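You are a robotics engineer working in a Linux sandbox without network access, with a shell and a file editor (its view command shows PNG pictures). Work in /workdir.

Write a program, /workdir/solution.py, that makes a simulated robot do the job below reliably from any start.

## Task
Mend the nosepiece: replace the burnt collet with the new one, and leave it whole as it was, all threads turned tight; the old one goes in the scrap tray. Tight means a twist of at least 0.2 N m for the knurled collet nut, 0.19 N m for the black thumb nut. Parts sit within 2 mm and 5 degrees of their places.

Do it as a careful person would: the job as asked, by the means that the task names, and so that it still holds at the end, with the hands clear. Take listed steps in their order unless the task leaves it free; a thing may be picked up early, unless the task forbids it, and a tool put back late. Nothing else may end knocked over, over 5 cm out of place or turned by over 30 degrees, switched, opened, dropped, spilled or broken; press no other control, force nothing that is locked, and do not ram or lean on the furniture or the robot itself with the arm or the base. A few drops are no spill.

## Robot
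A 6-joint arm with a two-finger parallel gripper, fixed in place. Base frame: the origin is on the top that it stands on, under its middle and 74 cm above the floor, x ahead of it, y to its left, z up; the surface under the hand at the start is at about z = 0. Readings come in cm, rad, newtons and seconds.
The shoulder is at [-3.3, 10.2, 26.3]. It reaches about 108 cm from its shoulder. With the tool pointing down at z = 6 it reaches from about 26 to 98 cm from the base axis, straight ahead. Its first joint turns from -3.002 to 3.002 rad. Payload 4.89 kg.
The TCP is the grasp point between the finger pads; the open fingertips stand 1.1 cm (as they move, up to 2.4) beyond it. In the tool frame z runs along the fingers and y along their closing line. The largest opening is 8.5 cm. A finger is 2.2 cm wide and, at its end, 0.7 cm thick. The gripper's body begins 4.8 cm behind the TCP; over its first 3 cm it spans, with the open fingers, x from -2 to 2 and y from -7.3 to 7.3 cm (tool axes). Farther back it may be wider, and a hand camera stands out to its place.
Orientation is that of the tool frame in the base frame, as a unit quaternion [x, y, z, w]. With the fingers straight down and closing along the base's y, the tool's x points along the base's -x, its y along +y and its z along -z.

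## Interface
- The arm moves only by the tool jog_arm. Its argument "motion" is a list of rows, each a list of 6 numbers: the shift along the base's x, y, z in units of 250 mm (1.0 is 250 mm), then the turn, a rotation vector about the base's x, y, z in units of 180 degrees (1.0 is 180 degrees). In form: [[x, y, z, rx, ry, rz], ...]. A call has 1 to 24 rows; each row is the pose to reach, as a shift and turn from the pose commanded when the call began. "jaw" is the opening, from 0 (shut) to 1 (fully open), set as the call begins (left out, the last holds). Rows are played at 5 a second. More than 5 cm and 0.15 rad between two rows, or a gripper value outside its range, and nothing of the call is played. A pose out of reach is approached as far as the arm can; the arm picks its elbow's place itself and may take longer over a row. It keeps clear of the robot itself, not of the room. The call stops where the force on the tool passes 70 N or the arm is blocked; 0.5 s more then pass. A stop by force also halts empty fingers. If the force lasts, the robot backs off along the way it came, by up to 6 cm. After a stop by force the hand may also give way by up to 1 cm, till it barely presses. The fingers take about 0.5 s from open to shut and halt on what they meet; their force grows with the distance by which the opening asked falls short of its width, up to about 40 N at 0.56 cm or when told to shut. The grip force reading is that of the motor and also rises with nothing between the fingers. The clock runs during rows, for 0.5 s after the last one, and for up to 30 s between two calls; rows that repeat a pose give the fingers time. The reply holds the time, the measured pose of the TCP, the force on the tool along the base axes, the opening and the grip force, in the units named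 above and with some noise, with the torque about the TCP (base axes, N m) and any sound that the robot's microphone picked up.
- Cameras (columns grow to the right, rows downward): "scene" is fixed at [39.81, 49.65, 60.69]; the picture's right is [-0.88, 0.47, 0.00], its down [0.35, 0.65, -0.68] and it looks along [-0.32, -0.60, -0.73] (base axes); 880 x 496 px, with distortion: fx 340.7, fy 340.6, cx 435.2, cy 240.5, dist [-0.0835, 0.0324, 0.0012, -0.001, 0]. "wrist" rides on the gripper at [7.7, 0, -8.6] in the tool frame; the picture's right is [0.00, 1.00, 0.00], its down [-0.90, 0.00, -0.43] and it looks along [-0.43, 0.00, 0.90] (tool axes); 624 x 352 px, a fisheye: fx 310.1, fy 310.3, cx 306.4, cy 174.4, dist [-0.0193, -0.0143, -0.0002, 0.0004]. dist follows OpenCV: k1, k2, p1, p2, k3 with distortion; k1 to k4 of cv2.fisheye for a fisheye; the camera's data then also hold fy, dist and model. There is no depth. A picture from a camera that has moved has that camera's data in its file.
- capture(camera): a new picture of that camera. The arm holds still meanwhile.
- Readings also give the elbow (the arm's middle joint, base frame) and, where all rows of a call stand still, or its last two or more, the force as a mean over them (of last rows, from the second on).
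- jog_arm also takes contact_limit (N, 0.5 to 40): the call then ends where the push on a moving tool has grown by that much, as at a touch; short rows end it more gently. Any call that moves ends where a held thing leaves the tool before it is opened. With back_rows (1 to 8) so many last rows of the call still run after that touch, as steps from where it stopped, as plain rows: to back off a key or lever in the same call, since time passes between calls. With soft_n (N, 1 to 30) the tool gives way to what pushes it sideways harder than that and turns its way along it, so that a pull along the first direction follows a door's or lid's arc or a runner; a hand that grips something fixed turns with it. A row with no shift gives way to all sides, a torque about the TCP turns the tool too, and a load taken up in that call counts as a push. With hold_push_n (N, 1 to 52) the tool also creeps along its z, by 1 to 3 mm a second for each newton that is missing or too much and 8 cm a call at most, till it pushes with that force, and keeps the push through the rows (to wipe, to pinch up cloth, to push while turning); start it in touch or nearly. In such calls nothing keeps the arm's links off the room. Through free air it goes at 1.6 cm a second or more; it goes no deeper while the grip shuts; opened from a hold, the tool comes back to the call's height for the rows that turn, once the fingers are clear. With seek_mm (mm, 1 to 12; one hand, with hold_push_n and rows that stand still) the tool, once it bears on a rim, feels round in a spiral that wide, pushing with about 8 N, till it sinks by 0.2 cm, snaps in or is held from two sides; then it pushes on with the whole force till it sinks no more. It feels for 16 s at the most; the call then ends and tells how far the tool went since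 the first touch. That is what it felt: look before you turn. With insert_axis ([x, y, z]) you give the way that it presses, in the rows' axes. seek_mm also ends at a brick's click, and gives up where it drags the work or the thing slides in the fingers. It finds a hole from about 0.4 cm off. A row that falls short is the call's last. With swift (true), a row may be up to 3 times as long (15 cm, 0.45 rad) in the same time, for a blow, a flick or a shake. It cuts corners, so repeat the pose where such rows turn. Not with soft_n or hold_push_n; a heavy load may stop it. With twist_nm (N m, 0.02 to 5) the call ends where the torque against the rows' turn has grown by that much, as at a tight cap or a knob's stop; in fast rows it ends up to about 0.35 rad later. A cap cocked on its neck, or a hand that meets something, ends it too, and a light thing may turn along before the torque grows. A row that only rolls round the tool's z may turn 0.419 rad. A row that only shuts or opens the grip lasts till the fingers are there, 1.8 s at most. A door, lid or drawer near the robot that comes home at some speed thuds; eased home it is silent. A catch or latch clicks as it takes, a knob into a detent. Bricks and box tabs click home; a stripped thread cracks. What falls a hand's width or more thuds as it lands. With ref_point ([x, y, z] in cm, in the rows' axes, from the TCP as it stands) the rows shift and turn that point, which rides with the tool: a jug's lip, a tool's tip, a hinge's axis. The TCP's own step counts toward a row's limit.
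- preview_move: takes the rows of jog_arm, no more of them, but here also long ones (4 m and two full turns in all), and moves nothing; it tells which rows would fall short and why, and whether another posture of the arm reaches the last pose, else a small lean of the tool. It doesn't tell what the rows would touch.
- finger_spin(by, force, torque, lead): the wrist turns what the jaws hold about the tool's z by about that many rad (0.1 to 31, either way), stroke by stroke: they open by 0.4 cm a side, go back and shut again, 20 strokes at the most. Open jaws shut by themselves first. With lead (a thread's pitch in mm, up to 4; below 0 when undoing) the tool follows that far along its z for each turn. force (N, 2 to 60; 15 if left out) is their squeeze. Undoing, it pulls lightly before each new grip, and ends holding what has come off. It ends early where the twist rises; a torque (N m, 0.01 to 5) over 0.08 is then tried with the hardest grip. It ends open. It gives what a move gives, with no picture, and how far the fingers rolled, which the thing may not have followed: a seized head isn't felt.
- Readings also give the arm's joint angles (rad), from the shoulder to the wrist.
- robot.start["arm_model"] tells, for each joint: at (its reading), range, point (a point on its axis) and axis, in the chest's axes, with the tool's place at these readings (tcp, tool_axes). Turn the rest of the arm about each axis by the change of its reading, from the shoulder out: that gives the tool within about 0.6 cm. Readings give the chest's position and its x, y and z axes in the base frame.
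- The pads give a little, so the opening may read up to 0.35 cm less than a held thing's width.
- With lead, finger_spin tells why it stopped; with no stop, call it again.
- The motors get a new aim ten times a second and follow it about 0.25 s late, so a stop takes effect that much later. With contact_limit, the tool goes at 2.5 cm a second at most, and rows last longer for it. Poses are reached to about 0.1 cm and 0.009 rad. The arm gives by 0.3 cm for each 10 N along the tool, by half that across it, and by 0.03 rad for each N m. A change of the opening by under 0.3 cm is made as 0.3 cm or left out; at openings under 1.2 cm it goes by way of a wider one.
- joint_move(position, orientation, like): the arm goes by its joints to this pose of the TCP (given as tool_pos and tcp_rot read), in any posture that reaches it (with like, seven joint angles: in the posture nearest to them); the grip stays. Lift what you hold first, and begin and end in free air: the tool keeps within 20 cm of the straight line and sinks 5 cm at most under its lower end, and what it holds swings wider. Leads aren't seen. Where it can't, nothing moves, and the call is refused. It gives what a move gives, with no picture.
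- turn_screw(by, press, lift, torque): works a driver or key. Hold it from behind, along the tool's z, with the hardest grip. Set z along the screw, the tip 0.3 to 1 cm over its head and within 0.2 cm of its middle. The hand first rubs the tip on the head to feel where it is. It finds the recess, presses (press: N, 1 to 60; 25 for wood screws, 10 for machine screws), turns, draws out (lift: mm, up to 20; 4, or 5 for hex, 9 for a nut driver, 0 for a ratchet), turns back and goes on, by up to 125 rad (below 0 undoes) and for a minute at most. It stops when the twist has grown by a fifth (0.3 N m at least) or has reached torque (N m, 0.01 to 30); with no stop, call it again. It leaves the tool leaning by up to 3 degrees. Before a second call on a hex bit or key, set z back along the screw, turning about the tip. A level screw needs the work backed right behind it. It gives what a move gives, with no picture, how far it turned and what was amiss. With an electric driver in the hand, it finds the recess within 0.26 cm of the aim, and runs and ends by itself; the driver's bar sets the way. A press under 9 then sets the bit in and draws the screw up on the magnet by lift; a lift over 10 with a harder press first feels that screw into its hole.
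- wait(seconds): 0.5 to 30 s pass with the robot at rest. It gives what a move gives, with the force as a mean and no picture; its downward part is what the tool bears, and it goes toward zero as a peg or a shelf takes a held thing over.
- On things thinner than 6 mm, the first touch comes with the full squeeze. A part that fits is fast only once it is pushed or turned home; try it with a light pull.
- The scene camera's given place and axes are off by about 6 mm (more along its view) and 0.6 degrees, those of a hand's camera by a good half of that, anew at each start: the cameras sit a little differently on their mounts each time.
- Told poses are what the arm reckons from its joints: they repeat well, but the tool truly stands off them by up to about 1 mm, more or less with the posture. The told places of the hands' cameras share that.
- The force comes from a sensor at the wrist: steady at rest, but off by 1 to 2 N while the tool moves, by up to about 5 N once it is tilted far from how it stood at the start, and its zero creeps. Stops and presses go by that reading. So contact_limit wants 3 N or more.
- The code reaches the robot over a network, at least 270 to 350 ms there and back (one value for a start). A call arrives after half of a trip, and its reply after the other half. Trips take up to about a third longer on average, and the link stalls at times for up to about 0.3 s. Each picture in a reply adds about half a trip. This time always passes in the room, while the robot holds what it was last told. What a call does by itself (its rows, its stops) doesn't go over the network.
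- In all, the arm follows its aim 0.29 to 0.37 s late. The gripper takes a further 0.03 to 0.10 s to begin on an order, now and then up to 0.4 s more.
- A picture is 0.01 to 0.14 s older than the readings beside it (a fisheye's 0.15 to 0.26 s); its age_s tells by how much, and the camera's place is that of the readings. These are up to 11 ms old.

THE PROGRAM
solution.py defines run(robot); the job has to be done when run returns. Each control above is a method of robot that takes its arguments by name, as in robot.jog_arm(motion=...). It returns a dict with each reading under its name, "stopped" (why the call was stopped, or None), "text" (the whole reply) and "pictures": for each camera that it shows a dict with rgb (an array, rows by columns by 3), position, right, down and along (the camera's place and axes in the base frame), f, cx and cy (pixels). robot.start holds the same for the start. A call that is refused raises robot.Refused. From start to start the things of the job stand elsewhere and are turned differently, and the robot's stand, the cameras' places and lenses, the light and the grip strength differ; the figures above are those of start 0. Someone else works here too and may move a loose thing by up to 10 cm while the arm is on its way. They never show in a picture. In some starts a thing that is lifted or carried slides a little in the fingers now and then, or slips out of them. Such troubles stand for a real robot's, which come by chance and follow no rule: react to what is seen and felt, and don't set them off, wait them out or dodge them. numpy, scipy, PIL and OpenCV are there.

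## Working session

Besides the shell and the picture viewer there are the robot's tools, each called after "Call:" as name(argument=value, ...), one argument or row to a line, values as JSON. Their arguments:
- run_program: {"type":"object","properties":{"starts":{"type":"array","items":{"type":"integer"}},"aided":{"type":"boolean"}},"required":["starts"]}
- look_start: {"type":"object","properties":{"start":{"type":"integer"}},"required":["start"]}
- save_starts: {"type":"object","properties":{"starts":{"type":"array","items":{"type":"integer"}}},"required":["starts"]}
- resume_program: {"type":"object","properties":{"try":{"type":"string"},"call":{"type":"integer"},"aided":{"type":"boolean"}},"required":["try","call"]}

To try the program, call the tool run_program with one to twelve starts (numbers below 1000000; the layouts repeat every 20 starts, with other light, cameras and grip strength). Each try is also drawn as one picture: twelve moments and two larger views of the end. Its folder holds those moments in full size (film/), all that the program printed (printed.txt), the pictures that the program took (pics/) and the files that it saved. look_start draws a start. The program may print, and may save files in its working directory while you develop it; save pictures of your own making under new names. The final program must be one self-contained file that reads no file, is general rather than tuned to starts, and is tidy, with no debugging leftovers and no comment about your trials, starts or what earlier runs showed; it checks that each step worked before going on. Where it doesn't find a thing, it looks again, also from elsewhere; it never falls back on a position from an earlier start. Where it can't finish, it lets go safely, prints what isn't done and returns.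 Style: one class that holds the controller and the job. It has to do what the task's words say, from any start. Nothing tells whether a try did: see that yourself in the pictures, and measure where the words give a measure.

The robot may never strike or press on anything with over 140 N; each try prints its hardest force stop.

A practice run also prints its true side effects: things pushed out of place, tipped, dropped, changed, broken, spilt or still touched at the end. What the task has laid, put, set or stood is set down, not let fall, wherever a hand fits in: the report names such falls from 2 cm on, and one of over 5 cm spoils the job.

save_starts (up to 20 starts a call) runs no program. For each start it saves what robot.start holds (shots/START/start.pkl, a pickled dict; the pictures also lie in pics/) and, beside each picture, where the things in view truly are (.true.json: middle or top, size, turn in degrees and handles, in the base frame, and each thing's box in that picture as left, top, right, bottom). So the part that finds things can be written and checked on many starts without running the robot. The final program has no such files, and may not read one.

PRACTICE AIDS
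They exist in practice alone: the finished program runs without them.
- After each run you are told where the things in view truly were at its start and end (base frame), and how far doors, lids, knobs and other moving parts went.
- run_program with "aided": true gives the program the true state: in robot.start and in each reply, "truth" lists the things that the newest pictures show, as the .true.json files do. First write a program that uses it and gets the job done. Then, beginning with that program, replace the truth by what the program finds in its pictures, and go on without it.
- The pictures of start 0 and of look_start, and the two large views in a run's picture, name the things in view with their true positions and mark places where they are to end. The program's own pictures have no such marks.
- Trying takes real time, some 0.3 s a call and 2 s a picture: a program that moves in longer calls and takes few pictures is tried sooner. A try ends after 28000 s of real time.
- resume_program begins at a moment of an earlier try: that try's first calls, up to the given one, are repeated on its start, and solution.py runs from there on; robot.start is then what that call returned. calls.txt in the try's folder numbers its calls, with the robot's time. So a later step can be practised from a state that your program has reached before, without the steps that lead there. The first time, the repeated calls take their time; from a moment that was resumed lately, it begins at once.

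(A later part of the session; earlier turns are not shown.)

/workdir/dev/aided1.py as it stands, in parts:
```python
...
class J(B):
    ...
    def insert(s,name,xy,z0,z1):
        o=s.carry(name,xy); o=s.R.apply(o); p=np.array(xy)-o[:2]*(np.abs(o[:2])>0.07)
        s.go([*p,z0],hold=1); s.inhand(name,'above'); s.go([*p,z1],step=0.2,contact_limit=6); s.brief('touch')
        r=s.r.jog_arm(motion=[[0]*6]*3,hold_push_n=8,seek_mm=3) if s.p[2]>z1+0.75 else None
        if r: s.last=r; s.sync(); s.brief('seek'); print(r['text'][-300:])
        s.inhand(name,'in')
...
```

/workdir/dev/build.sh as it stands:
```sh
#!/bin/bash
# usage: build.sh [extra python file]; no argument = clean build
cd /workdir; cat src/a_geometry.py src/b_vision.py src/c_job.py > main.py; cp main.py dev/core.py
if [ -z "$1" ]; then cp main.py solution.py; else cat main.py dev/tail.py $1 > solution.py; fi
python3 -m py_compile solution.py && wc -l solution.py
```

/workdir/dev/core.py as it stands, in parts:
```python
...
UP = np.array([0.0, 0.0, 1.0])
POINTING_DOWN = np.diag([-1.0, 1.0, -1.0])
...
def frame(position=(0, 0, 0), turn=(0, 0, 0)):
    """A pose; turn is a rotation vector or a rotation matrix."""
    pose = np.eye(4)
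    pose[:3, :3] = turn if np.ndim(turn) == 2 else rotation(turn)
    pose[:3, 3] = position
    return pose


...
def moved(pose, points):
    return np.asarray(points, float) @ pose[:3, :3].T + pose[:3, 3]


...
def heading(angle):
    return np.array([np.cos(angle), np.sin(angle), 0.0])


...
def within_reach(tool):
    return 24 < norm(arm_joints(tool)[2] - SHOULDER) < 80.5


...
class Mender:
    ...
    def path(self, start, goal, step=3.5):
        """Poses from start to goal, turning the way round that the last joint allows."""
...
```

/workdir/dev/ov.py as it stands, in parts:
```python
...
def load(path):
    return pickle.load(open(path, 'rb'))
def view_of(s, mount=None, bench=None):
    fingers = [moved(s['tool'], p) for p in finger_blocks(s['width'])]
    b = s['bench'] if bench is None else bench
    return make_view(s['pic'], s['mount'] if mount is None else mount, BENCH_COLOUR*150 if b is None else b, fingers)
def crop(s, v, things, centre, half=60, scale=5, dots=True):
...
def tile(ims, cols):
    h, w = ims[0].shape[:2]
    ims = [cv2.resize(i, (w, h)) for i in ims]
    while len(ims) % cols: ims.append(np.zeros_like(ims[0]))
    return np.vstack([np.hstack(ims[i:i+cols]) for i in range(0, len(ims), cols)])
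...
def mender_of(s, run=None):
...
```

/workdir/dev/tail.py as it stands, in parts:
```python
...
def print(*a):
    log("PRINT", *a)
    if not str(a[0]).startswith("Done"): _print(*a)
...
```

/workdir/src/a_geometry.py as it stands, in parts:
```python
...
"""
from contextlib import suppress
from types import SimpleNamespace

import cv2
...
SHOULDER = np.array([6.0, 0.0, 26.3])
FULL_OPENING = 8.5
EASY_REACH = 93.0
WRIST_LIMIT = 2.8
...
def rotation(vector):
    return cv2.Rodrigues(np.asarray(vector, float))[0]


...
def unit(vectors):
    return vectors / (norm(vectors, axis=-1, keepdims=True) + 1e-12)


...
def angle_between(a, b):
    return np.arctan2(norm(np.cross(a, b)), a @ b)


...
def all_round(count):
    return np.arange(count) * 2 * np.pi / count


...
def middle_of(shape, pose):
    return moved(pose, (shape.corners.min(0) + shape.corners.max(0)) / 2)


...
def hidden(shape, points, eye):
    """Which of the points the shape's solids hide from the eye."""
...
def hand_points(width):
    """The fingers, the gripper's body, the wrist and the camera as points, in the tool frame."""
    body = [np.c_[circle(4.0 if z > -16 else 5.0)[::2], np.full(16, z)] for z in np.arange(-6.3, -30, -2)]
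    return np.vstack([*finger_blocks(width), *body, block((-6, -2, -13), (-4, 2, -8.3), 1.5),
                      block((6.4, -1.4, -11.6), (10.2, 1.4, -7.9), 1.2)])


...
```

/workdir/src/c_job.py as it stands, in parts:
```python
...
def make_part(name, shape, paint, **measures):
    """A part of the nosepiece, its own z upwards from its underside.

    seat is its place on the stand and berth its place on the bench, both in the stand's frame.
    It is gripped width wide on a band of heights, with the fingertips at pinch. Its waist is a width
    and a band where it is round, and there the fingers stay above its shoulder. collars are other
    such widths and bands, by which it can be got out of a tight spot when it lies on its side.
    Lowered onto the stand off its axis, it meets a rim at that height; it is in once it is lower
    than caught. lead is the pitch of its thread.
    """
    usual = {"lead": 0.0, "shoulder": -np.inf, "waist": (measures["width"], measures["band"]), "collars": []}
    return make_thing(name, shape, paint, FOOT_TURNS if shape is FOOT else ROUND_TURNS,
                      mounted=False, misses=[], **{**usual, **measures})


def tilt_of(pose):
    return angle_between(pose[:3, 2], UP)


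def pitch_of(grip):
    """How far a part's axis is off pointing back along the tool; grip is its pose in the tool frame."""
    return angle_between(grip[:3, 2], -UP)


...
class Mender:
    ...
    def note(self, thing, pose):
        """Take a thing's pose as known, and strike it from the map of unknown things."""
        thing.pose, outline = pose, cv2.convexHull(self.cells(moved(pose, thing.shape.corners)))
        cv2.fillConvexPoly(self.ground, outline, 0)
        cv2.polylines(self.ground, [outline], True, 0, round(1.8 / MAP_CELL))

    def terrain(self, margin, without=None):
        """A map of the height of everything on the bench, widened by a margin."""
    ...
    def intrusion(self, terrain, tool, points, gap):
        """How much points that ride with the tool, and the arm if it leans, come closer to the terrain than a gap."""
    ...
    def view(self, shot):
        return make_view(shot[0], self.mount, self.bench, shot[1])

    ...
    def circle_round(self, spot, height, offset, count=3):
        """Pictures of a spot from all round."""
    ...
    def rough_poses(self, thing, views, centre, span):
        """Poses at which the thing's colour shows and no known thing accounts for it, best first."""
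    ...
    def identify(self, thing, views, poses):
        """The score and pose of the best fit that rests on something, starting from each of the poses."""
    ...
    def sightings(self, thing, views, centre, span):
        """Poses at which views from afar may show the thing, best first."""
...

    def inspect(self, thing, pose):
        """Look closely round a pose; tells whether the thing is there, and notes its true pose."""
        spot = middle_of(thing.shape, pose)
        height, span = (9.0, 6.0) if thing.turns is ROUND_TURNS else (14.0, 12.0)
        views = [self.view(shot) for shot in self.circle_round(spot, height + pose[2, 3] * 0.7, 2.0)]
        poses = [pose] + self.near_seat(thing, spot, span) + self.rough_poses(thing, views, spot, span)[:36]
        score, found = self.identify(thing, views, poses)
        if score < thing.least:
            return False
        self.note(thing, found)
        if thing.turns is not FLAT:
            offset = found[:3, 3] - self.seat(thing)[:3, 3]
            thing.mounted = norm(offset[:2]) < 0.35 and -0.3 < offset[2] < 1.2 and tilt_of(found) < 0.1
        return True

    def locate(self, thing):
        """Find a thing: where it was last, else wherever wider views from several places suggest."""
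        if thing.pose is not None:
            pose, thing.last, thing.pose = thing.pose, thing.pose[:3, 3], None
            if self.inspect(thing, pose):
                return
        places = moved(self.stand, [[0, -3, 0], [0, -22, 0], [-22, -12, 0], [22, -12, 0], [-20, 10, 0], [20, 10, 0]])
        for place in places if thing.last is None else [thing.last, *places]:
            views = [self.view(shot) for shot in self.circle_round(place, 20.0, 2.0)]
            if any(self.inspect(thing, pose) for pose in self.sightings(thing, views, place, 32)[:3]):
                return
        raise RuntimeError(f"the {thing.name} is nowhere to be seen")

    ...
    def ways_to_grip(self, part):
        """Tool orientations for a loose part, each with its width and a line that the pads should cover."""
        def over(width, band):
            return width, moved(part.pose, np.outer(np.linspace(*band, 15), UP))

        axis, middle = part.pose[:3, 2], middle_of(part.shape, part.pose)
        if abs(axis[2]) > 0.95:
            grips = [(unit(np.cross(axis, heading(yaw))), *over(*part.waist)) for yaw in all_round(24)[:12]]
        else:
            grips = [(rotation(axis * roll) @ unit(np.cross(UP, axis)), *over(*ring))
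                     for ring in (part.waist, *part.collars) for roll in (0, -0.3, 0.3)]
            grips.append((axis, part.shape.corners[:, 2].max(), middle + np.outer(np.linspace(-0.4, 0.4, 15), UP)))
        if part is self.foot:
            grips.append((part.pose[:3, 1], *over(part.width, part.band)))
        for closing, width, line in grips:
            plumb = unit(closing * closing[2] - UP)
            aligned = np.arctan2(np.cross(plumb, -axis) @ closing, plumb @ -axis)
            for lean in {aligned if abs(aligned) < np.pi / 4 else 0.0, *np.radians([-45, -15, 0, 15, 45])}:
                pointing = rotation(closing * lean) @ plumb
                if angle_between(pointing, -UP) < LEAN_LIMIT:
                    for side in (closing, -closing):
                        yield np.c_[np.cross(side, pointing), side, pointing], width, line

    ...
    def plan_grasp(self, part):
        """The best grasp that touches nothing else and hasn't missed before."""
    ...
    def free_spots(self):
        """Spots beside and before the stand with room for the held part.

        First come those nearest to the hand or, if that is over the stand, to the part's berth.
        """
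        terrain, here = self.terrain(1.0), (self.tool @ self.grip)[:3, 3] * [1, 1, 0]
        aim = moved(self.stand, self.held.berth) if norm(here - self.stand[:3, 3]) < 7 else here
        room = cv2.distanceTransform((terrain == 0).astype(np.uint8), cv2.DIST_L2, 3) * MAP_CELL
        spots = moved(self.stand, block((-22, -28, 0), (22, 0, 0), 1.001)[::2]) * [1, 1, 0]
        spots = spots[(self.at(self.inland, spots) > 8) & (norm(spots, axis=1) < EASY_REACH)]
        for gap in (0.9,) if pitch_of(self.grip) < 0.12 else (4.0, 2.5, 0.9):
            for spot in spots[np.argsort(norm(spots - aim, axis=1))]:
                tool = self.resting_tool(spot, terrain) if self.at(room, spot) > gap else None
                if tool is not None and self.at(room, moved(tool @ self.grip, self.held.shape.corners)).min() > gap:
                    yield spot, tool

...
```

```bash
cd /workdir && ls runs | tail -30; grep -v "settle left\|free?\|sight\|still.*True" runs/039_start601/log.txt | cut -c1-190 | tail -50; cat dev/ov.py
```

```text
037_start507
037_start508
037_start509
037_start510
037_start511
037_start512
037_start513
037_start514
037_start516
037_start518
038_start1000
038_start1001
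038_start1002
038_start1003
038_start1004
038_start1005
038_start1006
038_start1007
038_start1008
038_start1009
038_start1010
038_start1011
039_start600
039_start601
039_start602
039_start603
039_start608
039_start611
039_start613
039_start617
t 1268 s106   felt 4 z 3.33 base 0.88 [0.0, -0.9, 0.7]
t 1270 s106   release new collet at [ 11.95 -10.98   0.88] tilt 90
t 1289 s109   identify new collet 0.52 at [ 11.91 -10.4    0.81] tilt 96 err [ 0.02 -0.09 -0.  ] true tilt 96 n37 4.0s
t 1289 s109   plan new collet w 1.2 z 2.68 slant 45 pitch 51 [1.98 0.   4.34] q6 0.11 intr 0.00 1.2s
t 1325 s113   slide new collet 0.00 at [ 13.96 -10.97   7.49] tilt 0 err [-0.01 -0.02  0.08] true tilt 1
t 1331 s113   felt 4 z 4.36 base 0.07 [0.0, -1.0, 1.0]
t 1333 s113   release new collet at [ 13.95 -10.98   2.08] tilt 0
t 1354 s116   identify new collet 0.72 at [ 13.99 -11.     2.06] tilt 0 err [ 0.02 -0.    0.05] true tilt 0 n37 3.2s
t 1354 s116   plan new collet w 1.2 z 4.73 slant 0 pitch 0 [ 0.   -0.    4.68] q6 -0.08 intr 0.00 4.6s
t 1384 s118   DROP new collet [-4.79  1.65 12.16]
t 1386 s118 == both new collet calls 529
t 1424 s124   identify new collet 0.53 at [-6.95  7.26  0.85] tilt 97 err [ 0.   -0.08  0.1 ] true tilt 97 n37 3.5s
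t 1424 s124   plan new collet w 1.2 z 3.03 slant 15 pitch 82 [ 3.04 -0.    2.77] q6 -0.20 intr 0.00 0.9s
t 1458 s128   slide new collet 0.00 at [-13.02  -7.96   6.83] tilt 90 err [ 0.05 -0.01  0.07] true tilt 90
t 1464 s128   felt 4 z 3.24 base 0.97 [0.3, -1.3, 0.9]
t 1465 s128   release new collet at [-13.09  -7.96   0.92] tilt 90
t 1482 s131   identify new collet 0.54 at [-13.16  -8.19   0.81] tilt 96 err [ 0.07 -0.05  0.05] true tilt 96 n37 4.4s
t 1482 s131   plan new collet w 1.2 z 2.63 slant 45 pitch 51 [2.11 0.   4.36] q6 -1.92 intr 0.00 1.3s
t 1523 s135   slide new collet 0.00 at [-14.    -6.95   7.51] tilt 0 err [ 0.04 -0.09  0.05] true tilt 1
t 1530 s135   felt 4 z 4.55 base 0.07 [-0.1, -0.7, 1.4]
t 1531 s135   release new collet at [-14.04  -6.95   2.02] tilt 0
t 1552 s138   identify new collet 0.72 at [-14.    -6.96   2.01] tilt 0 err [0.04 0.01 0.05] true tilt 0 n37 6.3s
t 1552 s138   plan new collet w 1.2 z 4.67 slant 15 pitch 15 [-0.76  0.    4.58] q6 1.58 intr 0.00 2.5s
t 1587 s142   slide new collet 0.00 at [-13.97  -7.03   8.01] tilt 0 err [ 0.02 -0.06  0.05] true tilt 0
t 1594 s142   felt 4 z 4.68 base 0.03 [0.1, -1.4, 0.3]
t 1595 s142   release new collet at [-13.98  -7.03   1.99] tilt 0
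t 1612 s145   identify new collet 0.73 at [-13.97  -7.02   2.02] tilt 0 err [0.01 0.03 0.06] true tilt 0 n37 1.9s
t 1612 s145   plan new collet w 1.2 z 4.68 slant 15 pitch 15 [-0.76  0.    4.58] q6 1.58 intr 0.00 0.9s
t 1641 s149   slide new collet 0.00 at [-14.    -6.98   7.94] tilt 0 err [ 0.08  0.02 -0.02] true tilt 0
t 1648 s149   felt 4 z 4.63 base 0.03 [0.3, -1.1, 0.6]
t 1649 s149   release new collet at [-14.    -7.01   1.99] tilt 0
t 1667 s152   identify new collet 0.71 at [-14.    -7.01   2.05] tilt 0 err [-0.01  0.    0.09] true tilt 0 n37 1.6s
t 1667 s152   plan new collet w 1.2 z 4.71 slant 15 pitch 15 [-0.76  0.    4.58] q6 1.58 intr 0.00 0.5s
t 1700 s156   slide new collet 0.00 at [-14.02  -6.95   7.97] tilt 0 err [ 0.04 -0.01  0.11] true tilt 0
t 1706 s156   felt 4 z 4.76 base 0.13 [0.4, -1.6, 0.7]
t 1708 s156   release new collet at [-14.02  -7.     2.09] tilt 0
t 1725 s159   identify new collet 0.72 at [-14.01  -6.97   2.01] tilt 0 err [ 0.05 -0.01  0.05] true tilt 0 n37 2.7s
t 1725 s159   plan new collet w 1.2 z 4.67 slant 15 pitch 15 [-0.76 -0.    4.58] q6 1.58 intr 0.00 1.1s
t 1759 s163   slide new collet 0.00 at [-13.94  -7.     8.  ] tilt 0 err [-0.01 -0.03  0.05] true tilt 0
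t 1766 s163   felt 4 z 4.68 base 0.09 [0.1, -1.6, 0.3]
t 1767 s163   release new collet at [-14.    -7.     2.04] tilt 0
t 1785 s166   identify new collet 0.72 at [-13.98  -7.02   2.02] tilt 0 err [-0.    0.03  0.06] true tilt 0 n37 2.0s
t 1785 s166   plan new collet w 1.2 z 4.68 slant 15 pitch 15 [-0.76  0.    4.58] q6 1.58 intr 0.00 0.5s
t 1818 s170   slide new collet 0.00 at [-13.98  -6.98   7.91] tilt 0 err [0.07 0.03 0.05] true tilt 0
t 1824 s170   felt 4 z 4.65 base 0.06 [0.5, -1.5, 0.8]
t 1826 s170   release new collet at [-13.97  -7.01   2.02] tilt 0
t 1843 s173   identify new collet 0.72 at [-13.96  -7.     2.04] tilt 0 err [-0.01 -0.05  0.08] true tilt 0 n37 3.0s
PRINT Stopped the new collet could not be set upright
t 1851 s173   SHORT [ 24.97 -88.94  19.95] out of reach, approached as far as the arm can: row 6 (row 6: joint 3 at its end (1 is at the shoulder); short by 1.1 cm and 0.0 rad)
t 1851 s173   felt 20 z 19.95  [0.1, -1.2, -0.1]
"""overlay helper for s###.pkl shots"""
import sys, pickle, glob, numpy as np, cv2
sys.path.insert(0, '/workdir/dev')
from core import *
import core
def load(path):
    return pickle.load(open(path, 'rb'))
def view_of(s, mount=None, bench=None):
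    fingers = [moved(s['tool'], p) for p in finger_blocks(s['width'])]
    b = s['bench'] if bench is None else bench
    return make_view(s['pic'], s['mount'] if mount is None else mount, BENCH_COLOUR*150 if b is None else b, fingers)
def crop(s, v, things, centre, half=60, scale=5, dots=True):
    c = project(v, np.array([centre], float))[0].round().astype(int)
    img = cv2.copyMakeBorder(s['pic']['rgb'][..., ::-1], 400, 400, 400, 400, cv2.BORDER_CONSTANT)
    c = np.clip(c, -300, 900)
    x0, y0 = c[0] - half, min(c[1], 650) - half
    im = cv2.resize(img[y0+400:y0+400+2*half, x0+400:x0+400+2*half], None, fx=scale, fy=scale, interpolation=cv2.INTER_CUBIC)
    if dots:
        for k, (shape, pose) in enumerate(things):
            _, px, n = visible_edges(v, shape, pose)
            if len(px) == 0: continue
            off, tr = edge_search(v, px, n, 1.5)
            for p, o, t in zip(px, off, tr):
                q = ((p - [x0, y0] + 0.5) * scale).astype(int)
                good = t * np.exp(-(o/1.1)**2) > 0.4
                cv2.circle(im, tuple(q.tolist()), 1, (0, 255, 0) if good else (255, 0, 255), -1)
    return im
def tile(ims, cols):
    h, w = ims[0].shape[:2]
    ims = [cv2.resize(i, (w, h)) for i in ims]
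    while len(ims) % cols: ims.append(np.zeros_like(ims[0]))
    return np.vstack([np.hstack(ims[i:i+cols]) for i in range(0, len(ims), cols)])
class FakeRobot:
    Refused = type('Refused', (Exception,), {})
    def __init__(self, s):
        self.start = dict(tool_pos=s['tool'][:3, 3], tcp_rot=Rotation.from_matrix(s['tool'][:3, :3]).as_quat(), gripper_width=s['width'])
        self.start['joint angles'] = [0]*7
def mender_of(s, run=None):
    m = Mender(FakeRobot(s)); m.mount, m.bench, m.stand = s['mount'], s['bench'], s['stand']; m.map_centre = m.stand[:3, 3].copy()
    t = s['tool']; o = (t[:3, 3] - 24*t[:3, 2])*[1, 1, 0]
    m.state['joint angles'][-1] = s.get('wrist', np.arctan2(o@t[:3, 1], -o@t[:3, 0]))
    n = round(2*MAP_SPAN/MAP_CELL) + 1
    m.ground = np.zeros((n, n), np.float32); m.inland = np.full((n, n), 20, np.float32)
    if run: m.ground, m.inland = (cv2.resize(c.astype(np.float32), (n, n), interpolation=cv2.INTER_NEAREST) for c in load(run + '/ground.pkl'))
    m.by_name = {t.name: t for t in (*m.assembly, m.new, m.tray, m.holder)}
    for k, p in s['poses'].items(): m.by_name[k].pose = p
    if s['held']: m.held, m.grip, m.held_width = m.by_name[s['held']], s['grip'], s['width']
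    return m
```

```bash
cd /workdir && cat > /tmp/r.py <<'E'
import sys; sys.path.insert(0,'dev')
from core import *
for b in (0,-75,-90,30):
    out=[]
    for z in (2.5,4.7,10,16,20,25):
        r=60
        while within_reach(frame(r*heading(np.radians(b))+z*UP,POINTING_DOWN)): r+=0.1
        out.append(round(r,1))
    print(b,out)
E
python3 /tmp/r.py
```

```text
0 [97.5, 97.5, 97.1, 96.3, 95.5, 94.2]
-75 [92.9, 92.9, 92.5, 91.7, 90.9, 89.6]
-90 [91.3, 91.3, 91.0, 90.1, 89.3, 88.0]
30 [96.7, 96.6, 96.3, 95.5, 94.7, 93.4]
```

```bash
cd /workdir && grep -v "settle left\|free?\|still.*True" runs/039_start603/log.txt | cut -c1-190 | tail -48; echo; grep -v "settle left\|free?\|still.*True" runs/039_start613/log.txt | cut -c1-190 | tail -70 | head -30
```

```text
t  191 s013   slide left thumb nut 0.00 at [-11.03   0.04   7.11] tilt 0 err [ 0.01  0.02 -0.04] true tilt 0
t  198 s013   felt 4 z 3.18 base 0.00 [-0.3, 0.2, 1.9]
t  199 s013   release left thumb nut at [-11.08   0.06   1.15] tilt 0
t  201 s013 == set_aside right thumb nut calls 76
PRINT Trying again: the right thumb nut slipped out of the fingers.
t  338 s016   sight right thumb nut 0.57 at [18.24  6.85  1.06] tilt 180 err [-0.09  0.02 -0.07] true tilt 180 n16 1.3s
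t  338 s016   sight right thumb nut 0.26 at [-4.07 29.75  2.69] tilt 140 err [ -7.16 -29.66   1.55] true tilt 0 n16 1.0s
t  359 s019   identify right thumb nut 0.62 at [18.19  6.86  1.16] tilt 180 err [-0.04  0.01  0.03] true tilt 180 n37 2.3s
t  359 s019 == set_aside foot calls 141
t  390 s021   slide foot 0.00 at [  0.03 -17.03   6.97] tilt 0 err [-0.09  0.04 -0.07] true tilt 1
t  396 s021   felt 4 z 2.53 base -0.02 [-0.3, -0.2, 0.4]
t  398 s021   release foot at [ -0.   -17.04   0.97] tilt 0
t  399 s021 == set_aside collet nut calls 160
t  490 s023   slide collet nut 0.00 at [  4.99 -10.     6.91] tilt 0 err [ 0.02  0.03 -0.03] true tilt 0
t  497 s023   felt 4 z 2.85 base -0.01 [0.2, -0.3, 1.3]
t  498 s023   release collet nut at [ 5.01 -9.99  0.93] tilt 0
t  500 s023 == scrap burnt collet calls 206
t  520 s026   identify scrap tray 0.58 at [16.46 19.69  1.53] tilt 0 err [ 0.25 -0.12  1.1 ] true tilt None n37 5.5s
t  550 s028   slide burnt collet 0.00 at [16.46 19.72 10.47] tilt 0 err [-0.05 -0.06 -0.06] true tilt 0
t  558 s028   felt 4 z 5.07 base 0.31 [-0.3, -0.9, 1.3]
t  559 s028   release burnt collet at [16.45 19.69  2.34] tilt 0
t  578 s031   identify burnt collet 0.57 at [16.39 19.69  2.43] tilt 0 err [ 0.02 -0.02  0.  ] true tilt 0 n37 2.7s
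t  578 s031 == both new collet calls 236
t  598 s034   identify new collet 0.60 at [ -0.24 -10.26   2.05] tilt 0 err [-0.05 -0.04  0.  ] true tilt 0 n37 4.0s
t  598 s034   plan new collet w 1.2 z 4.68 slant 0 pitch 0 [0.   0.   4.68] q6 0.03 intr 0.00 6.9s
PRINT Trying again: the new collet slipped out of the fingers.
t  647 s039   sight new collet 0.45 at [ 0.1  -7.34  0.93] tilt 101 err [ 0.   -0.05 -0.11] true tilt 101 n16 2.8s
t  666 s042   identify new collet 0.45 at [ 0.12 -7.36  0.97] tilt 100 err [-0.02 -0.03 -0.07] true tilt 101 n37 3.9s
t  666 s042   plan new collet w 1.2 z 2.64 slant 45 pitch 55 [2.24 0.   4.18] q6 -0.72 intr 0.00 0.9s
t  695 s046   slide new collet 0.00 at [ 13.03 -13.02   6.93] tilt 90 err [-0.    0.08 -0.01] true tilt 91
t  702 s046   felt 4 z 3.00 base 0.76 [-0.1, -0.1, 1.1]
t  703 s046   release new collet at [ 13.01 -13.02   0.81] tilt 90
t  724 s049   identify new collet 0.41 at [ 12.93 -12.99   0.86] tilt 96 err [-0.01  0.04  0.02] true tilt 97 n37 7.7s
t  724 s049   plan new collet w 1.2 z 2.71 slant 45 pitch 51 [ 2.12 -0.    4.5 ] q6 0.03 intr 0.00 2.6s
t  756 s053   slide new collet 0.00 at [ 15.05 -13.02   7.55] tilt 0 err [-0.03 -0.02  0.01] true tilt 2
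t  763 s053   felt 4 z 4.53 base 0.00 [0.6, -2.3, 0.8]
t  764 s053   release new collet at [ 15.01 -13.03   2.04] tilt 0
t  786 s056   identify new collet 0.63 at [ 15.03 -13.09   2.03] tilt 0 err [-0.01  0.05 -0.01] true tilt 0 n37 4.5s
t  786 s056   plan new collet w 1.2 z 4.67 slant 0 pitch 0 [ 0.   -0.    4.68] q6 0.09 intr 0.00 4.1s
t  819 s058   DROP new collet [-4.83  1.1  11.73]
t  820 s058 == both new collet calls 324
t  838 s061   sight new collet 0.35 at [ 3.48 24.92  0.73] tilt 96 err [-0.1  -0.1  -0.11] true tilt 97 n16 3.7s
t  860 s064   identify new collet 0.27 at [ 3.4  24.81  0.82] tilt 97 err [-0.02  0.01 -0.02] true tilt 97 n33 5.2s
t  880 s067   sight new collet 0.29 at [ 3.44 24.63  0.94] tilt 97 err [-0.05  0.19  0.11] true tilt 97 n16 4.3s
t  905 s070   identify new collet 0.21 at [ 3.34 24.88  0.7 ] tilt 97 err [ 0.05 -0.06 -0.13] true tilt 97 n33 3.3s
t 1005 s085   sight new collet 0.23 at [ 3.49 24.85  0.71] tilt 96 err [-0.11 -0.03 -0.12] true tilt 97 n16 2.6s
t 1028 s088   identify new collet 0.28 at [ 3.38 24.8   0.79] tilt 96 err [ 0.    0.02 -0.04] true tilt 97 n37 4.9s
PRINT Stopped the new collet is nowhere to be seen

t   23 s005   sight scrap tray 0.56 at [15.58 13.68  1.51] tilt 0 err [ 0.01 -0.17  1.1 ] true tilt None n12 5.6s
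t   23 s005   sight collet holder 0.52 at [19.99 -1.97  1.1 ] tilt 0 err [ 0.08 -0.03  0.  ] true tilt 0 n9 4.9s
t   23 s005   sight collet holder 0.20 at [17.25  0.65  1.1 ] tilt 0 err [-2.64  2.59  0.  ] true tilt 0 n2 1.0s
t   23 s005   sight new collet 0.52 at [-14.28   4.76   1.89] tilt 0 err [ 0.03 -0.02 -0.12] true tilt 0 n16 4.2s
t   63 s011 survey 80s stand [80.09 -5.01  0.01] yaw -0.14 [80.0, -5.0, 7.6] mount [-0.18  0.01  0.21] [-0.17  0.31  0.05]
t   63 s011 == set_aside left thumb nut calls 14
t  184 s013   slide left thumb nut 0.00 at [-10.89  -0.09   7.13] tilt 0 err [ 0.08 -0.06  0.02] true tilt 0
t  190 s013   felt 4 z 3.19 base 0.01 [0.2, -0.4, 1.6]
t  191 s013   release left thumb nut at [-10.94  -0.     1.12] tilt 0
t  193 s013 == set_aside right thumb nut calls 74
t  309 s015   slide right thumb nut 0.00 at [11.    0.03  7.1 ] tilt 0 err [-0.03  0.01  0.02] true tilt 0
t  315 s015   felt 4 z 3.22 base 0.04 [0.2, -0.8, 0.8]
t  317 s015   release right thumb nut at [11.01 -0.01  1.12] tilt 0
t  318 s015 == set_aside foot calls 134
t  341 s017   slide foot 0.00 at [  0.06 -17.05   6.86] tilt 0 err [ 0.1  -0.05  0.  ] true tilt 1
t  347 s017   felt 4 z 2.51 base 0.01 [-0.5, -0.5, 0.8]
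t  349 s017   release foot at [  0.08 -17.06   0.92] tilt 0
t  350 s017 == set_aside collet nut calls 151
t  437 s019   slide collet nut 0.00 at [  0.01 -10.05   6.92] tilt 0 err [-0.04 -0.05  0.05] true tilt 0
t  443 s019   felt 4 z 2.89 base 0.03 [0.1, -0.6, 1.2]
t  444 s019   release collet nut at [  0.04 -10.01   0.9 ] tilt 0
t  446 s019 == scrap burnt collet calls 197
t  464 s022   identify scrap tray 0.56 at [15.48 13.67  1.49] tilt 0 err [-0.11 -0.18  1.1 ] true tilt None n37 3.7s
t  495 s024   slide burnt collet 0.00 at [15.49 13.66 10.4 ] tilt 0 err [ 0.1  -0.07  0.01] true tilt 1
t  502 s024   felt 4 z 5.05 base 0.42 [0.3, -0.2, 1.4]
t  503 s024   release burnt collet at [15.49 13.67  2.41] tilt 0
t  522 s027   identify burnt collet 0.54 at [15.5  13.7   2.44] tilt 0 err [0.02 0.05 0.05] true tilt 0 n37 5.4s
t  522 s027 == both new collet calls 226
t  542 s030   identify new collet 0.59 at [-14.24   4.76   2.05] tilt 0 err [ 0.05 -0.02  0.03] true tilt 0 n37 3.3s
t  542 s030   plan new collet w 1.2 z 4.71 slant 0 pitch 0 [-0.    0.    4.68] q6 0.03 intr 0.00 2.2s
```

```bash
cd /workdir && cat dev/tail.py | head -150
```

```text
# ================================================================ development only
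import pickle, time, sys
np.set_printoptions(precision=2, suppress=True, linewidth=200)
NAMES = {"left thumb nut": "black thumb nut", "right thumb nut": "black thumb nut", "foot": "aluminium foot", "collet nut": "knurled collet nut",
         "burnt collet": "burnt collet", "new collet": "new collet", "scrap tray": "gun scrap", "collet holder": "white collet holder"}
LOG = open("log.txt", "w")
def log(*a):
    LOG.write(" ".join(str(x) for x in a) + "\n"); LOG.flush()
class Dev(Mender):
    n = 0; truth = []; calls = 0
    def shoot(self):
        r = self.robot.capture(camera="wrist"); self.truth = r.get("truth", []); self.n += 1
        shot = r["pictures"]["wrist"], [moved(self.tool, p) for p in finger_blocks(self.state["gripper_width"])]
        pickle.dump(dict(pic=shot[0], tool=self.tool, width=self.state["gripper_width"], truth=self.truth, mount=self.mount, bench=self.bench, stand=self.stand,
                         held=self.held and self.held.name, grip=self.grip, who=[sys._getframe(i).f_code.co_name for i in range(1, 4)],
                         wrist=self.wrist, poses={t.name: t.pose for t in (*self.assembly, self.new, self.tray, self.holder)}), open("s%03d.pkl" % self.n, "wb"))
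        return shot
    def say(self, *a): log("t%5.0f s%03d" % (self.state["clock"], self.n), *a)
    def versus(self, thing, pose):
        if pose is None: return "None"
        m = middle_of(thing.shape, pose); c = [t for t in self.truth if t["name"] == NAMES[thing.name]]
        own = "at %s tilt %.0f" % (moved(inv(self.stand), m), np.degrees(tilt_of(pose)))
        if not c: return own + " (no truth)"
        t = min(c, key=lambda t: norm(np.array(t.get("centre", t.get("top"))) - m))
        return own + " err %s true tilt %s" % (m - t.get("centre", t.get("top")), t.get("tilt"))
    def identify(self, thing, views, poses):
        t0 = time.time(); score, pose = super().identify(thing, views, poses)
        if score > 0.2 or sys._getframe(1).f_code.co_name == "inspect": self.say("  identify" if sys._getframe(1).f_code.co_name == "inspect" else "  sight", thing.name, "%.2f" % score, self.versus(thing, pose), "n%d %.1fs" % (len(poses), time.time() - t0))
        return score, pose
    def still_there(self, thing):
        ok = super().still_there(thing); self.say("  still", thing.name, ok, self.versus(thing, thing.pose)); return ok
    def measure_slide(self):
        r = super().measure_slide()
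        self.say("  slide", self.held.name, "%.2f" % r, self.versus(self.held, self.tool @ self.grip)); return r
    def feel(self, rise, limit, step=0.2):
        r = super().feel(rise, limit, step)
        if r: self.say("  felt", limit, "z %.2f" % self.tool[2, 3], "base %.2f" % (self.tool @ self.grip)[2, 3] if self.held else "", self.state["contact_force"])
        return r
    def comes_free(self):
        f = self.force; self.fs = []; r = super().comes_free(); self.say("  free?", r, "before %.1f pull %.1f rest %.1f z %.2f" % (f, self.fs[0], self.rest_force, self.tool[2, 3])); return r
    fs = []
    def shift(self, rise):
        super().shift(rise); self.fs.append(self.force)
    def tighten(self, nut):
        self.ts = []; r = super().tighten(nut); self.say("  tighten %.2f wrist %.2f z %.2f" % (r, self.wrist, self.tool[2, 3]), np.array(self.ts)); return r
    ts = []
    def roll(self, *a, **k):
        r = super().roll(*a, **k); self.ts.append(self.state["wrist_torque"][2]); return r
    def plan_grasp(self, part):
        t0 = time.time(); tool, w = super().plan_grasp(part); g = inv(tool) @ part.pose
        self.say("  plan", part.name, "w", w, "z %.2f" % tool[2, 3], "slant %.0f" % np.degrees(angle_between(tool[:3, 2], -UP)), "pitch %.0f" % np.degrees(pitch_of(g)), g[:3, 3], "q6 %.2f" % self.wrist_at(tool),
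                 "intr %.2f" % self.intrusion(self.terrain(0.15, part), tool, hand_points(w + 1.1), 0.1), "%.1fs" % (time.time() - t0)); return tool, w
    def gauge_grip(self, part):
        g = self.grip; super().gauge_grip(part); self.say("  gauge", g[:3, 3], "->", self.grip[:3, 3])
    def release(self):
        p = self.held; super().release(); self.say("  release", p.name, "at", moved(inv(self.stand), middle_of(p.shape, p.pose)), "tilt %.0f" % np.degrees(tilt_of(p.pose)))
    def settle(self, goal):
        super().settle(goal); e = inv(goal) @ self.tool; a = Rotation.from_matrix(e[:3, :3]).magnitude()
        if norm(e[:2, 3]) > 0.04 or a > 0.008: self.say("  settle left", e[:3, 3], "%.3f" % a)
    def jog(self, rows, **o):
        self.calls += 1; r = super().jog(rows, **o)
        if "out of reach" in self.state["text"]: self.say("  SHORT", self.tool[:3, 3], [l for l in self.state["text"].split("\n") if "out of reach" in l][0][:200])
        if not r and not ("contact_limit" in o or "twist_nm" in o): self.say("  STOP", self.state["stopped"][:200], self.tool[:3, 3])
        return r
    def handle(self, part, finish):
        self.say("==", finish.__name__, part.name, "calls", self.calls); return super().handle(part, finish)
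    def survey(self):
        t0 = time.time(); super().survey(); f = [t for t in self.truth if t["name"] == "aluminium foot"]
        self.say("survey %.0fs" % (time.time() - t0), "stand", self.stand[:3, 3], "yaw %.2f" % np.degrees(bearing(self.stand[:3, 0])), f and f[0]["centre"], "mount", self.mount[:3, 3], np.degrees(Rotation.from_matrix(self.mount[:3, :3]).as_rotvec()))
        pickle.dump((self.ground[::5, ::5].astype(np.float16), self.inland[::5, ::5].astype(np.float16)), open("ground.pkl", "wb"))
        t = self.terrain(0.0); cv2.imwrite("ground.png", cv2.applyColorMap((np.sqrt(t / 31) * 255).clip(0, 255).astype(np.uint8), cv2.COLORMAP_JET)[::-1] // np.where(self.inland[::-1, :, None] > 0, 1, 2).astype(np.uint8))
_print = print
def print(*a):
    log("PRINT", *a)
    if not str(a[0]).startswith("Done"): _print(*a)
def guarded(f):
    import traceback
    try: f()
    except Exception:
        log(traceback.format_exc()); _print(traceback.format_exc()[-330:])
```

```bash
cd /workdir && grep -v "settle left\|free?\|still.*True" runs/039_start613/log.txt | cut -c1-190 | tail -16; python3 - <<'E'
import sys; sys.path.insert(0,'dev')
from ov import *
ims=[]
for n in (62,63,64,68,69,70):
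    s=load('runs/039_start603/s%03d.pkl'%n); v=view_of(s)
    c=moved(s['stand'],[3.45,24.85,0.8])
    print(n, s['tool'][:3,3].round(1), norm(v.pose[:3,3]-c).round(1))
    ims.append(crop(s,v,[],c,half=60,scale=3,dots=False))
cv2.imwrite('viz/g.png',tile(ims,3))
E
```

```text
t  593 s035   sight new collet 0.29 at [-9.77  3.01  0.64] tilt 97 err [ 0.12  0.02 -0.17] true tilt 97 n16 4.5s
t  615 s038   identify new collet 0.41 at [-9.79  3.    0.85] tilt 95 err [0.11 0.01 0.04] true tilt 97 n37 5.4s
t  615 s038   plan new collet w 1.7 z 2.95 slant 45 pitch 50 [ 0.47 -0.    3.22] q6 1.65 intr 0.00 4.2s
t  655 s042   slide new collet 0.00 at [-18.93   0.     7.52] tilt 0 err [ 0.04 -0.05 -0.  ] true tilt 2
t  661 s042   felt 4 z 2.45 base 0.04 [1.4, -1.6, 1.3]
t  662 s042   release new collet at [-18.95   0.02   2.06] tilt 0
t  683 s045   identify new collet 0.59 at [-18.98   0.1    2.04] tilt 0 err [0.11 0.03 0.02] true tilt 0 n37 7.0s
t  683 s045   plan new collet w 1.2 z 4.70 slant 0 pitch 0 [ 0.   -0.    4.68] q6 -0.07 intr 0.00 3.8s
t  712 s047   DROP new collet [ 0.66  0.76 12.16]
t  713 s047 == both new collet calls 296
t  730 s050   sight new collet 0.62 at [4.04 4.29 2.88] tilt 180 err [ 0.13 -0.03  0.09] true tilt 180 n16 2.6s
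t  751 s053   identify new collet 0.57 at [4.01 4.32 2.85] tilt 180 err [ 0.11 -0.    0.06] true tilt 180 n39 2.8s
PRINT Trying again: what looks like the new collet lies where it can't be gripped.
t  832 s065   sight new collet 0.44 at [8.28 5.77 0.65] tilt 97 err [ 4.38  1.44 -2.14] true tilt 180 n16 1.9s
t  852 s068   identify new collet 0.00 None n1 0.1s
PRINT Stopped the new collet is nowhere to be seen
62 [ 73.2 -18.9  23.7] 32.9
63 [ 69.6 -19.    9.7] 20.0
64 [ 71.4 -21.9  13.1] 23.0
68 [ 73.2 -18.6  23.8] 33.1
69 [ 69.6 -18.6   9.8] 20.2
70 [ 71.5 -21.6  26.4] 35.4
```

View /workdir/viz/g.png

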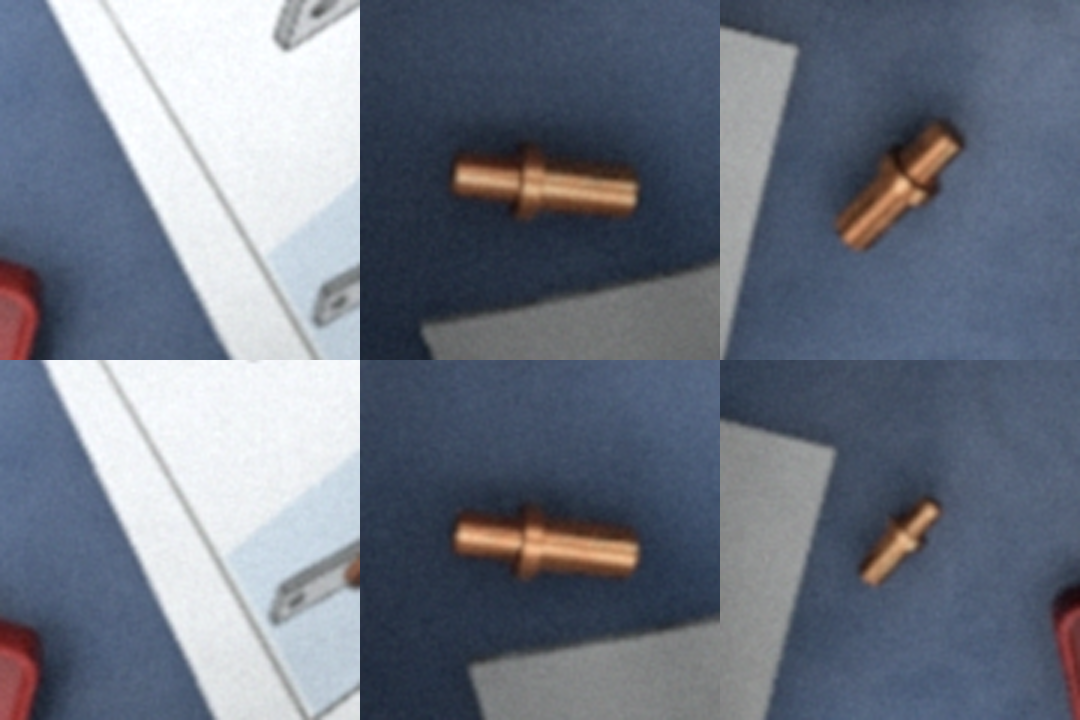

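```bash
cd /workdir && python3 - <<'E'
import re
p='src/c_job.py'; s=open(p).read()
def rep(a,b):
    global s
    assert s.count(a)==1,(a,s.count(a))
    s=s.replace(a,b)
rep('''    def inspect(self, thing, pose):
        """Look closely round a pose; tells whether the thing is there, and notes its true pose."""''',
'''    def inspect(self, thing, pose, strictness=1.0):
        """Look closely round a pose; tells whether the thing is there, and notes its true pose."""''')
rep('''        if score < thing.least:
            return False''','''        if score < strictness * thing.least:
            return False''')
rep('''        """Find a thing: where it was last, else wherever wider views from several places suggest."""''',
'''        """Find a thing: where it was last, else wherever wider views from several places suggest.

        A second round of the places allows for a thing that is partly hidden.
        """''')
rep('''        for place in places if thing.last is None else [thing.last, *places]:
            views = [self.view(shot) for shot in self.circle_round(place, 20.0, 2.0)]
            if any(self.inspect(thing, pose) for pose in self.sightings(thing, views, place, 32)[:3]):
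                return
''','''        for strictness, place in product((1.0, 0.7), places if thing.last is None else [thing.last, *places]):
            views = [self.view(shot) for shot in self.circle_round(place, 20.0, 2.0)]
            if any(self.inspect(thing, pose, strictness) for pose in self.sightings(thing, views, place, 32)[:3]):
                return
''')
rep('''        if abs(axis[2]) > 0.95:
            grips = [(unit(np.cross(axis, heading(yaw))), *over(*part.waist)) for yaw in all_round(24)[:12]]
        else:
            grips = [(rotation(axis * roll) @ unit(np.cross(UP, axis)), *over(*ring))
                     for ring in (part.waist, *part.collars) for roll in (0, -0.3, 0.3)]
''','''        rings = [part.waist] if axis[2] > 0.95 else [part.waist, *part.collars]
        if abs(axis[2]) > 0.95:
            grips = [(unit(np.cross(axis, heading(yaw))), *over(*ring)) for ring in rings for yaw in all_round(24)[:12]]
        else:
            grips = [(rotation(axis * roll) @ unit(np.cross(UP, axis)), *over(*ring))
                     for ring in rings for roll in (0, -0.3, 0.3)]
''')
rep("by which it can be got out of a tight spot when it lies on its side.","by which it can be taken up when it lies on its side or stands on its head.")
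rep("(norm(spots, axis=1) < EASY_REACH)","(norm((spots - SHOULDER)[:, :2], axis=1) < EASY_REACH)")
open(p,'w').write(s)
p='src/a_geometry.py'; s=open(p).read()
rep("EASY_REACH = 93.0","EASY_REACH = 88.0")
rep("from contextlib import suppress\n","from contextlib import suppress\nfrom itertools import product\n")
open(p,'w').write(s)
E
dev/build.sh; awk 'length>120' solution.py
python3 - <<'E'
import sys,time; sys.path.insert(0,'/workdir/dev')
from ov import *
run='/workdir/runs/039_start613'
ss=[load(run+'/s%03d.pkl'%n) for n in (51,52,53)]
m=mender_of(ss[-1],run); part=m.new
views=[view_of(s) for s in ss]
spot=moved(m.stand,[4,4.3,2.85])
poses=m.rough_poses(part,views,spot,6)[:36]+[frame(spot+2*UP,[np.pi,0,0])]
sc,pose=m.identify(part,views,poses); print(sc,moved(inv(m.stand),middle_of(part.shape,pose)),np.degrees(tilt_of(pose)))
m.note(part,pose); t=time.time()
tool,w=m.plan_grasp(part); g=inv(tool)@pose
print(w,'slant',np.degrees(angle_between(tool[:3,2],-UP)),'pitch',np.degrees(pitch_of(g)),g[:3,3],m.intrusion(m.terrain(0.15,part),tool,hand_points(w+1.1),0.1),time.time()-t)
m.held,m.grip,m.held_width=part,g,w
print(next(m.free_spots()))
run='/workdir/runs/039_start603'
ss=[load(run+'/s%03d.pkl'%n) for n in (62,63,64)]
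m=mender_of(ss[-1],run); part=m.new
views=[view_of(s) for s in ss]
spot=moved(m.stand,[3.4,24.8,0.8])
sc,pose=m.identify(part,views,m.rough_poses(part,views,spot,6)[:36]); print(sc,moved(inv(m.stand),middle_of(part.shape,pose)),np.degrees(tilt_of(pose)))
m.note(part,pose); t=time.time()
tool,w=m.plan_grasp(part); g=inv(tool)@pose
print(w,'slant',np.degrees(angle_between(tool[:3,2],-UP)),'pitch',np.degrees(pitch_of(g)),g[:3,3],m.intrusion(m.terrain(0.15,part),tool,hand_points(w+1.1),0.1),time.time()-t)
E
```

```text
1383 solution.py
0.5668794257916547 [4.01351549 4.31499138 2.85024431] 179.9999999999427
1.7 slant 44.999999999954994 pitch 135.00000000000674 [1.13137085 0.         1.05418471] 0.0 5.039141893386841
(array([ 76.02356484, -30.00219094,   0.        ]), array([[-6.13258931e-01, -4.97822225e-01,  6.13258931e-01,
         7.43363417e+01],
       [-3.52013471e-01,  8.67279097e-01,  3.52013471e-01,
        -3.09706648e+01],
       [-7.07106781e-01,  1.97140592e-17, -7.07106781e-01,
         2.51769298e+00],
       [ 0.00000000e+00,  0.00000000e+00,  0.00000000e+00,
         1.00000000e+00]]))
0.2656349269369286 [ 3.40611148 24.80193504  0.79474471] 97.4009932686728
1.7 slant 17.04113542466293 pitch 97.74289625091156 [1.13541217e+00 1.56319402e-13 2.11999063e+00] 0.0 2.3845725059509277
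```

```bash
cd /workdir && dev/build.sh dev/x_recover.py
```

```text
1497 solution.py
```

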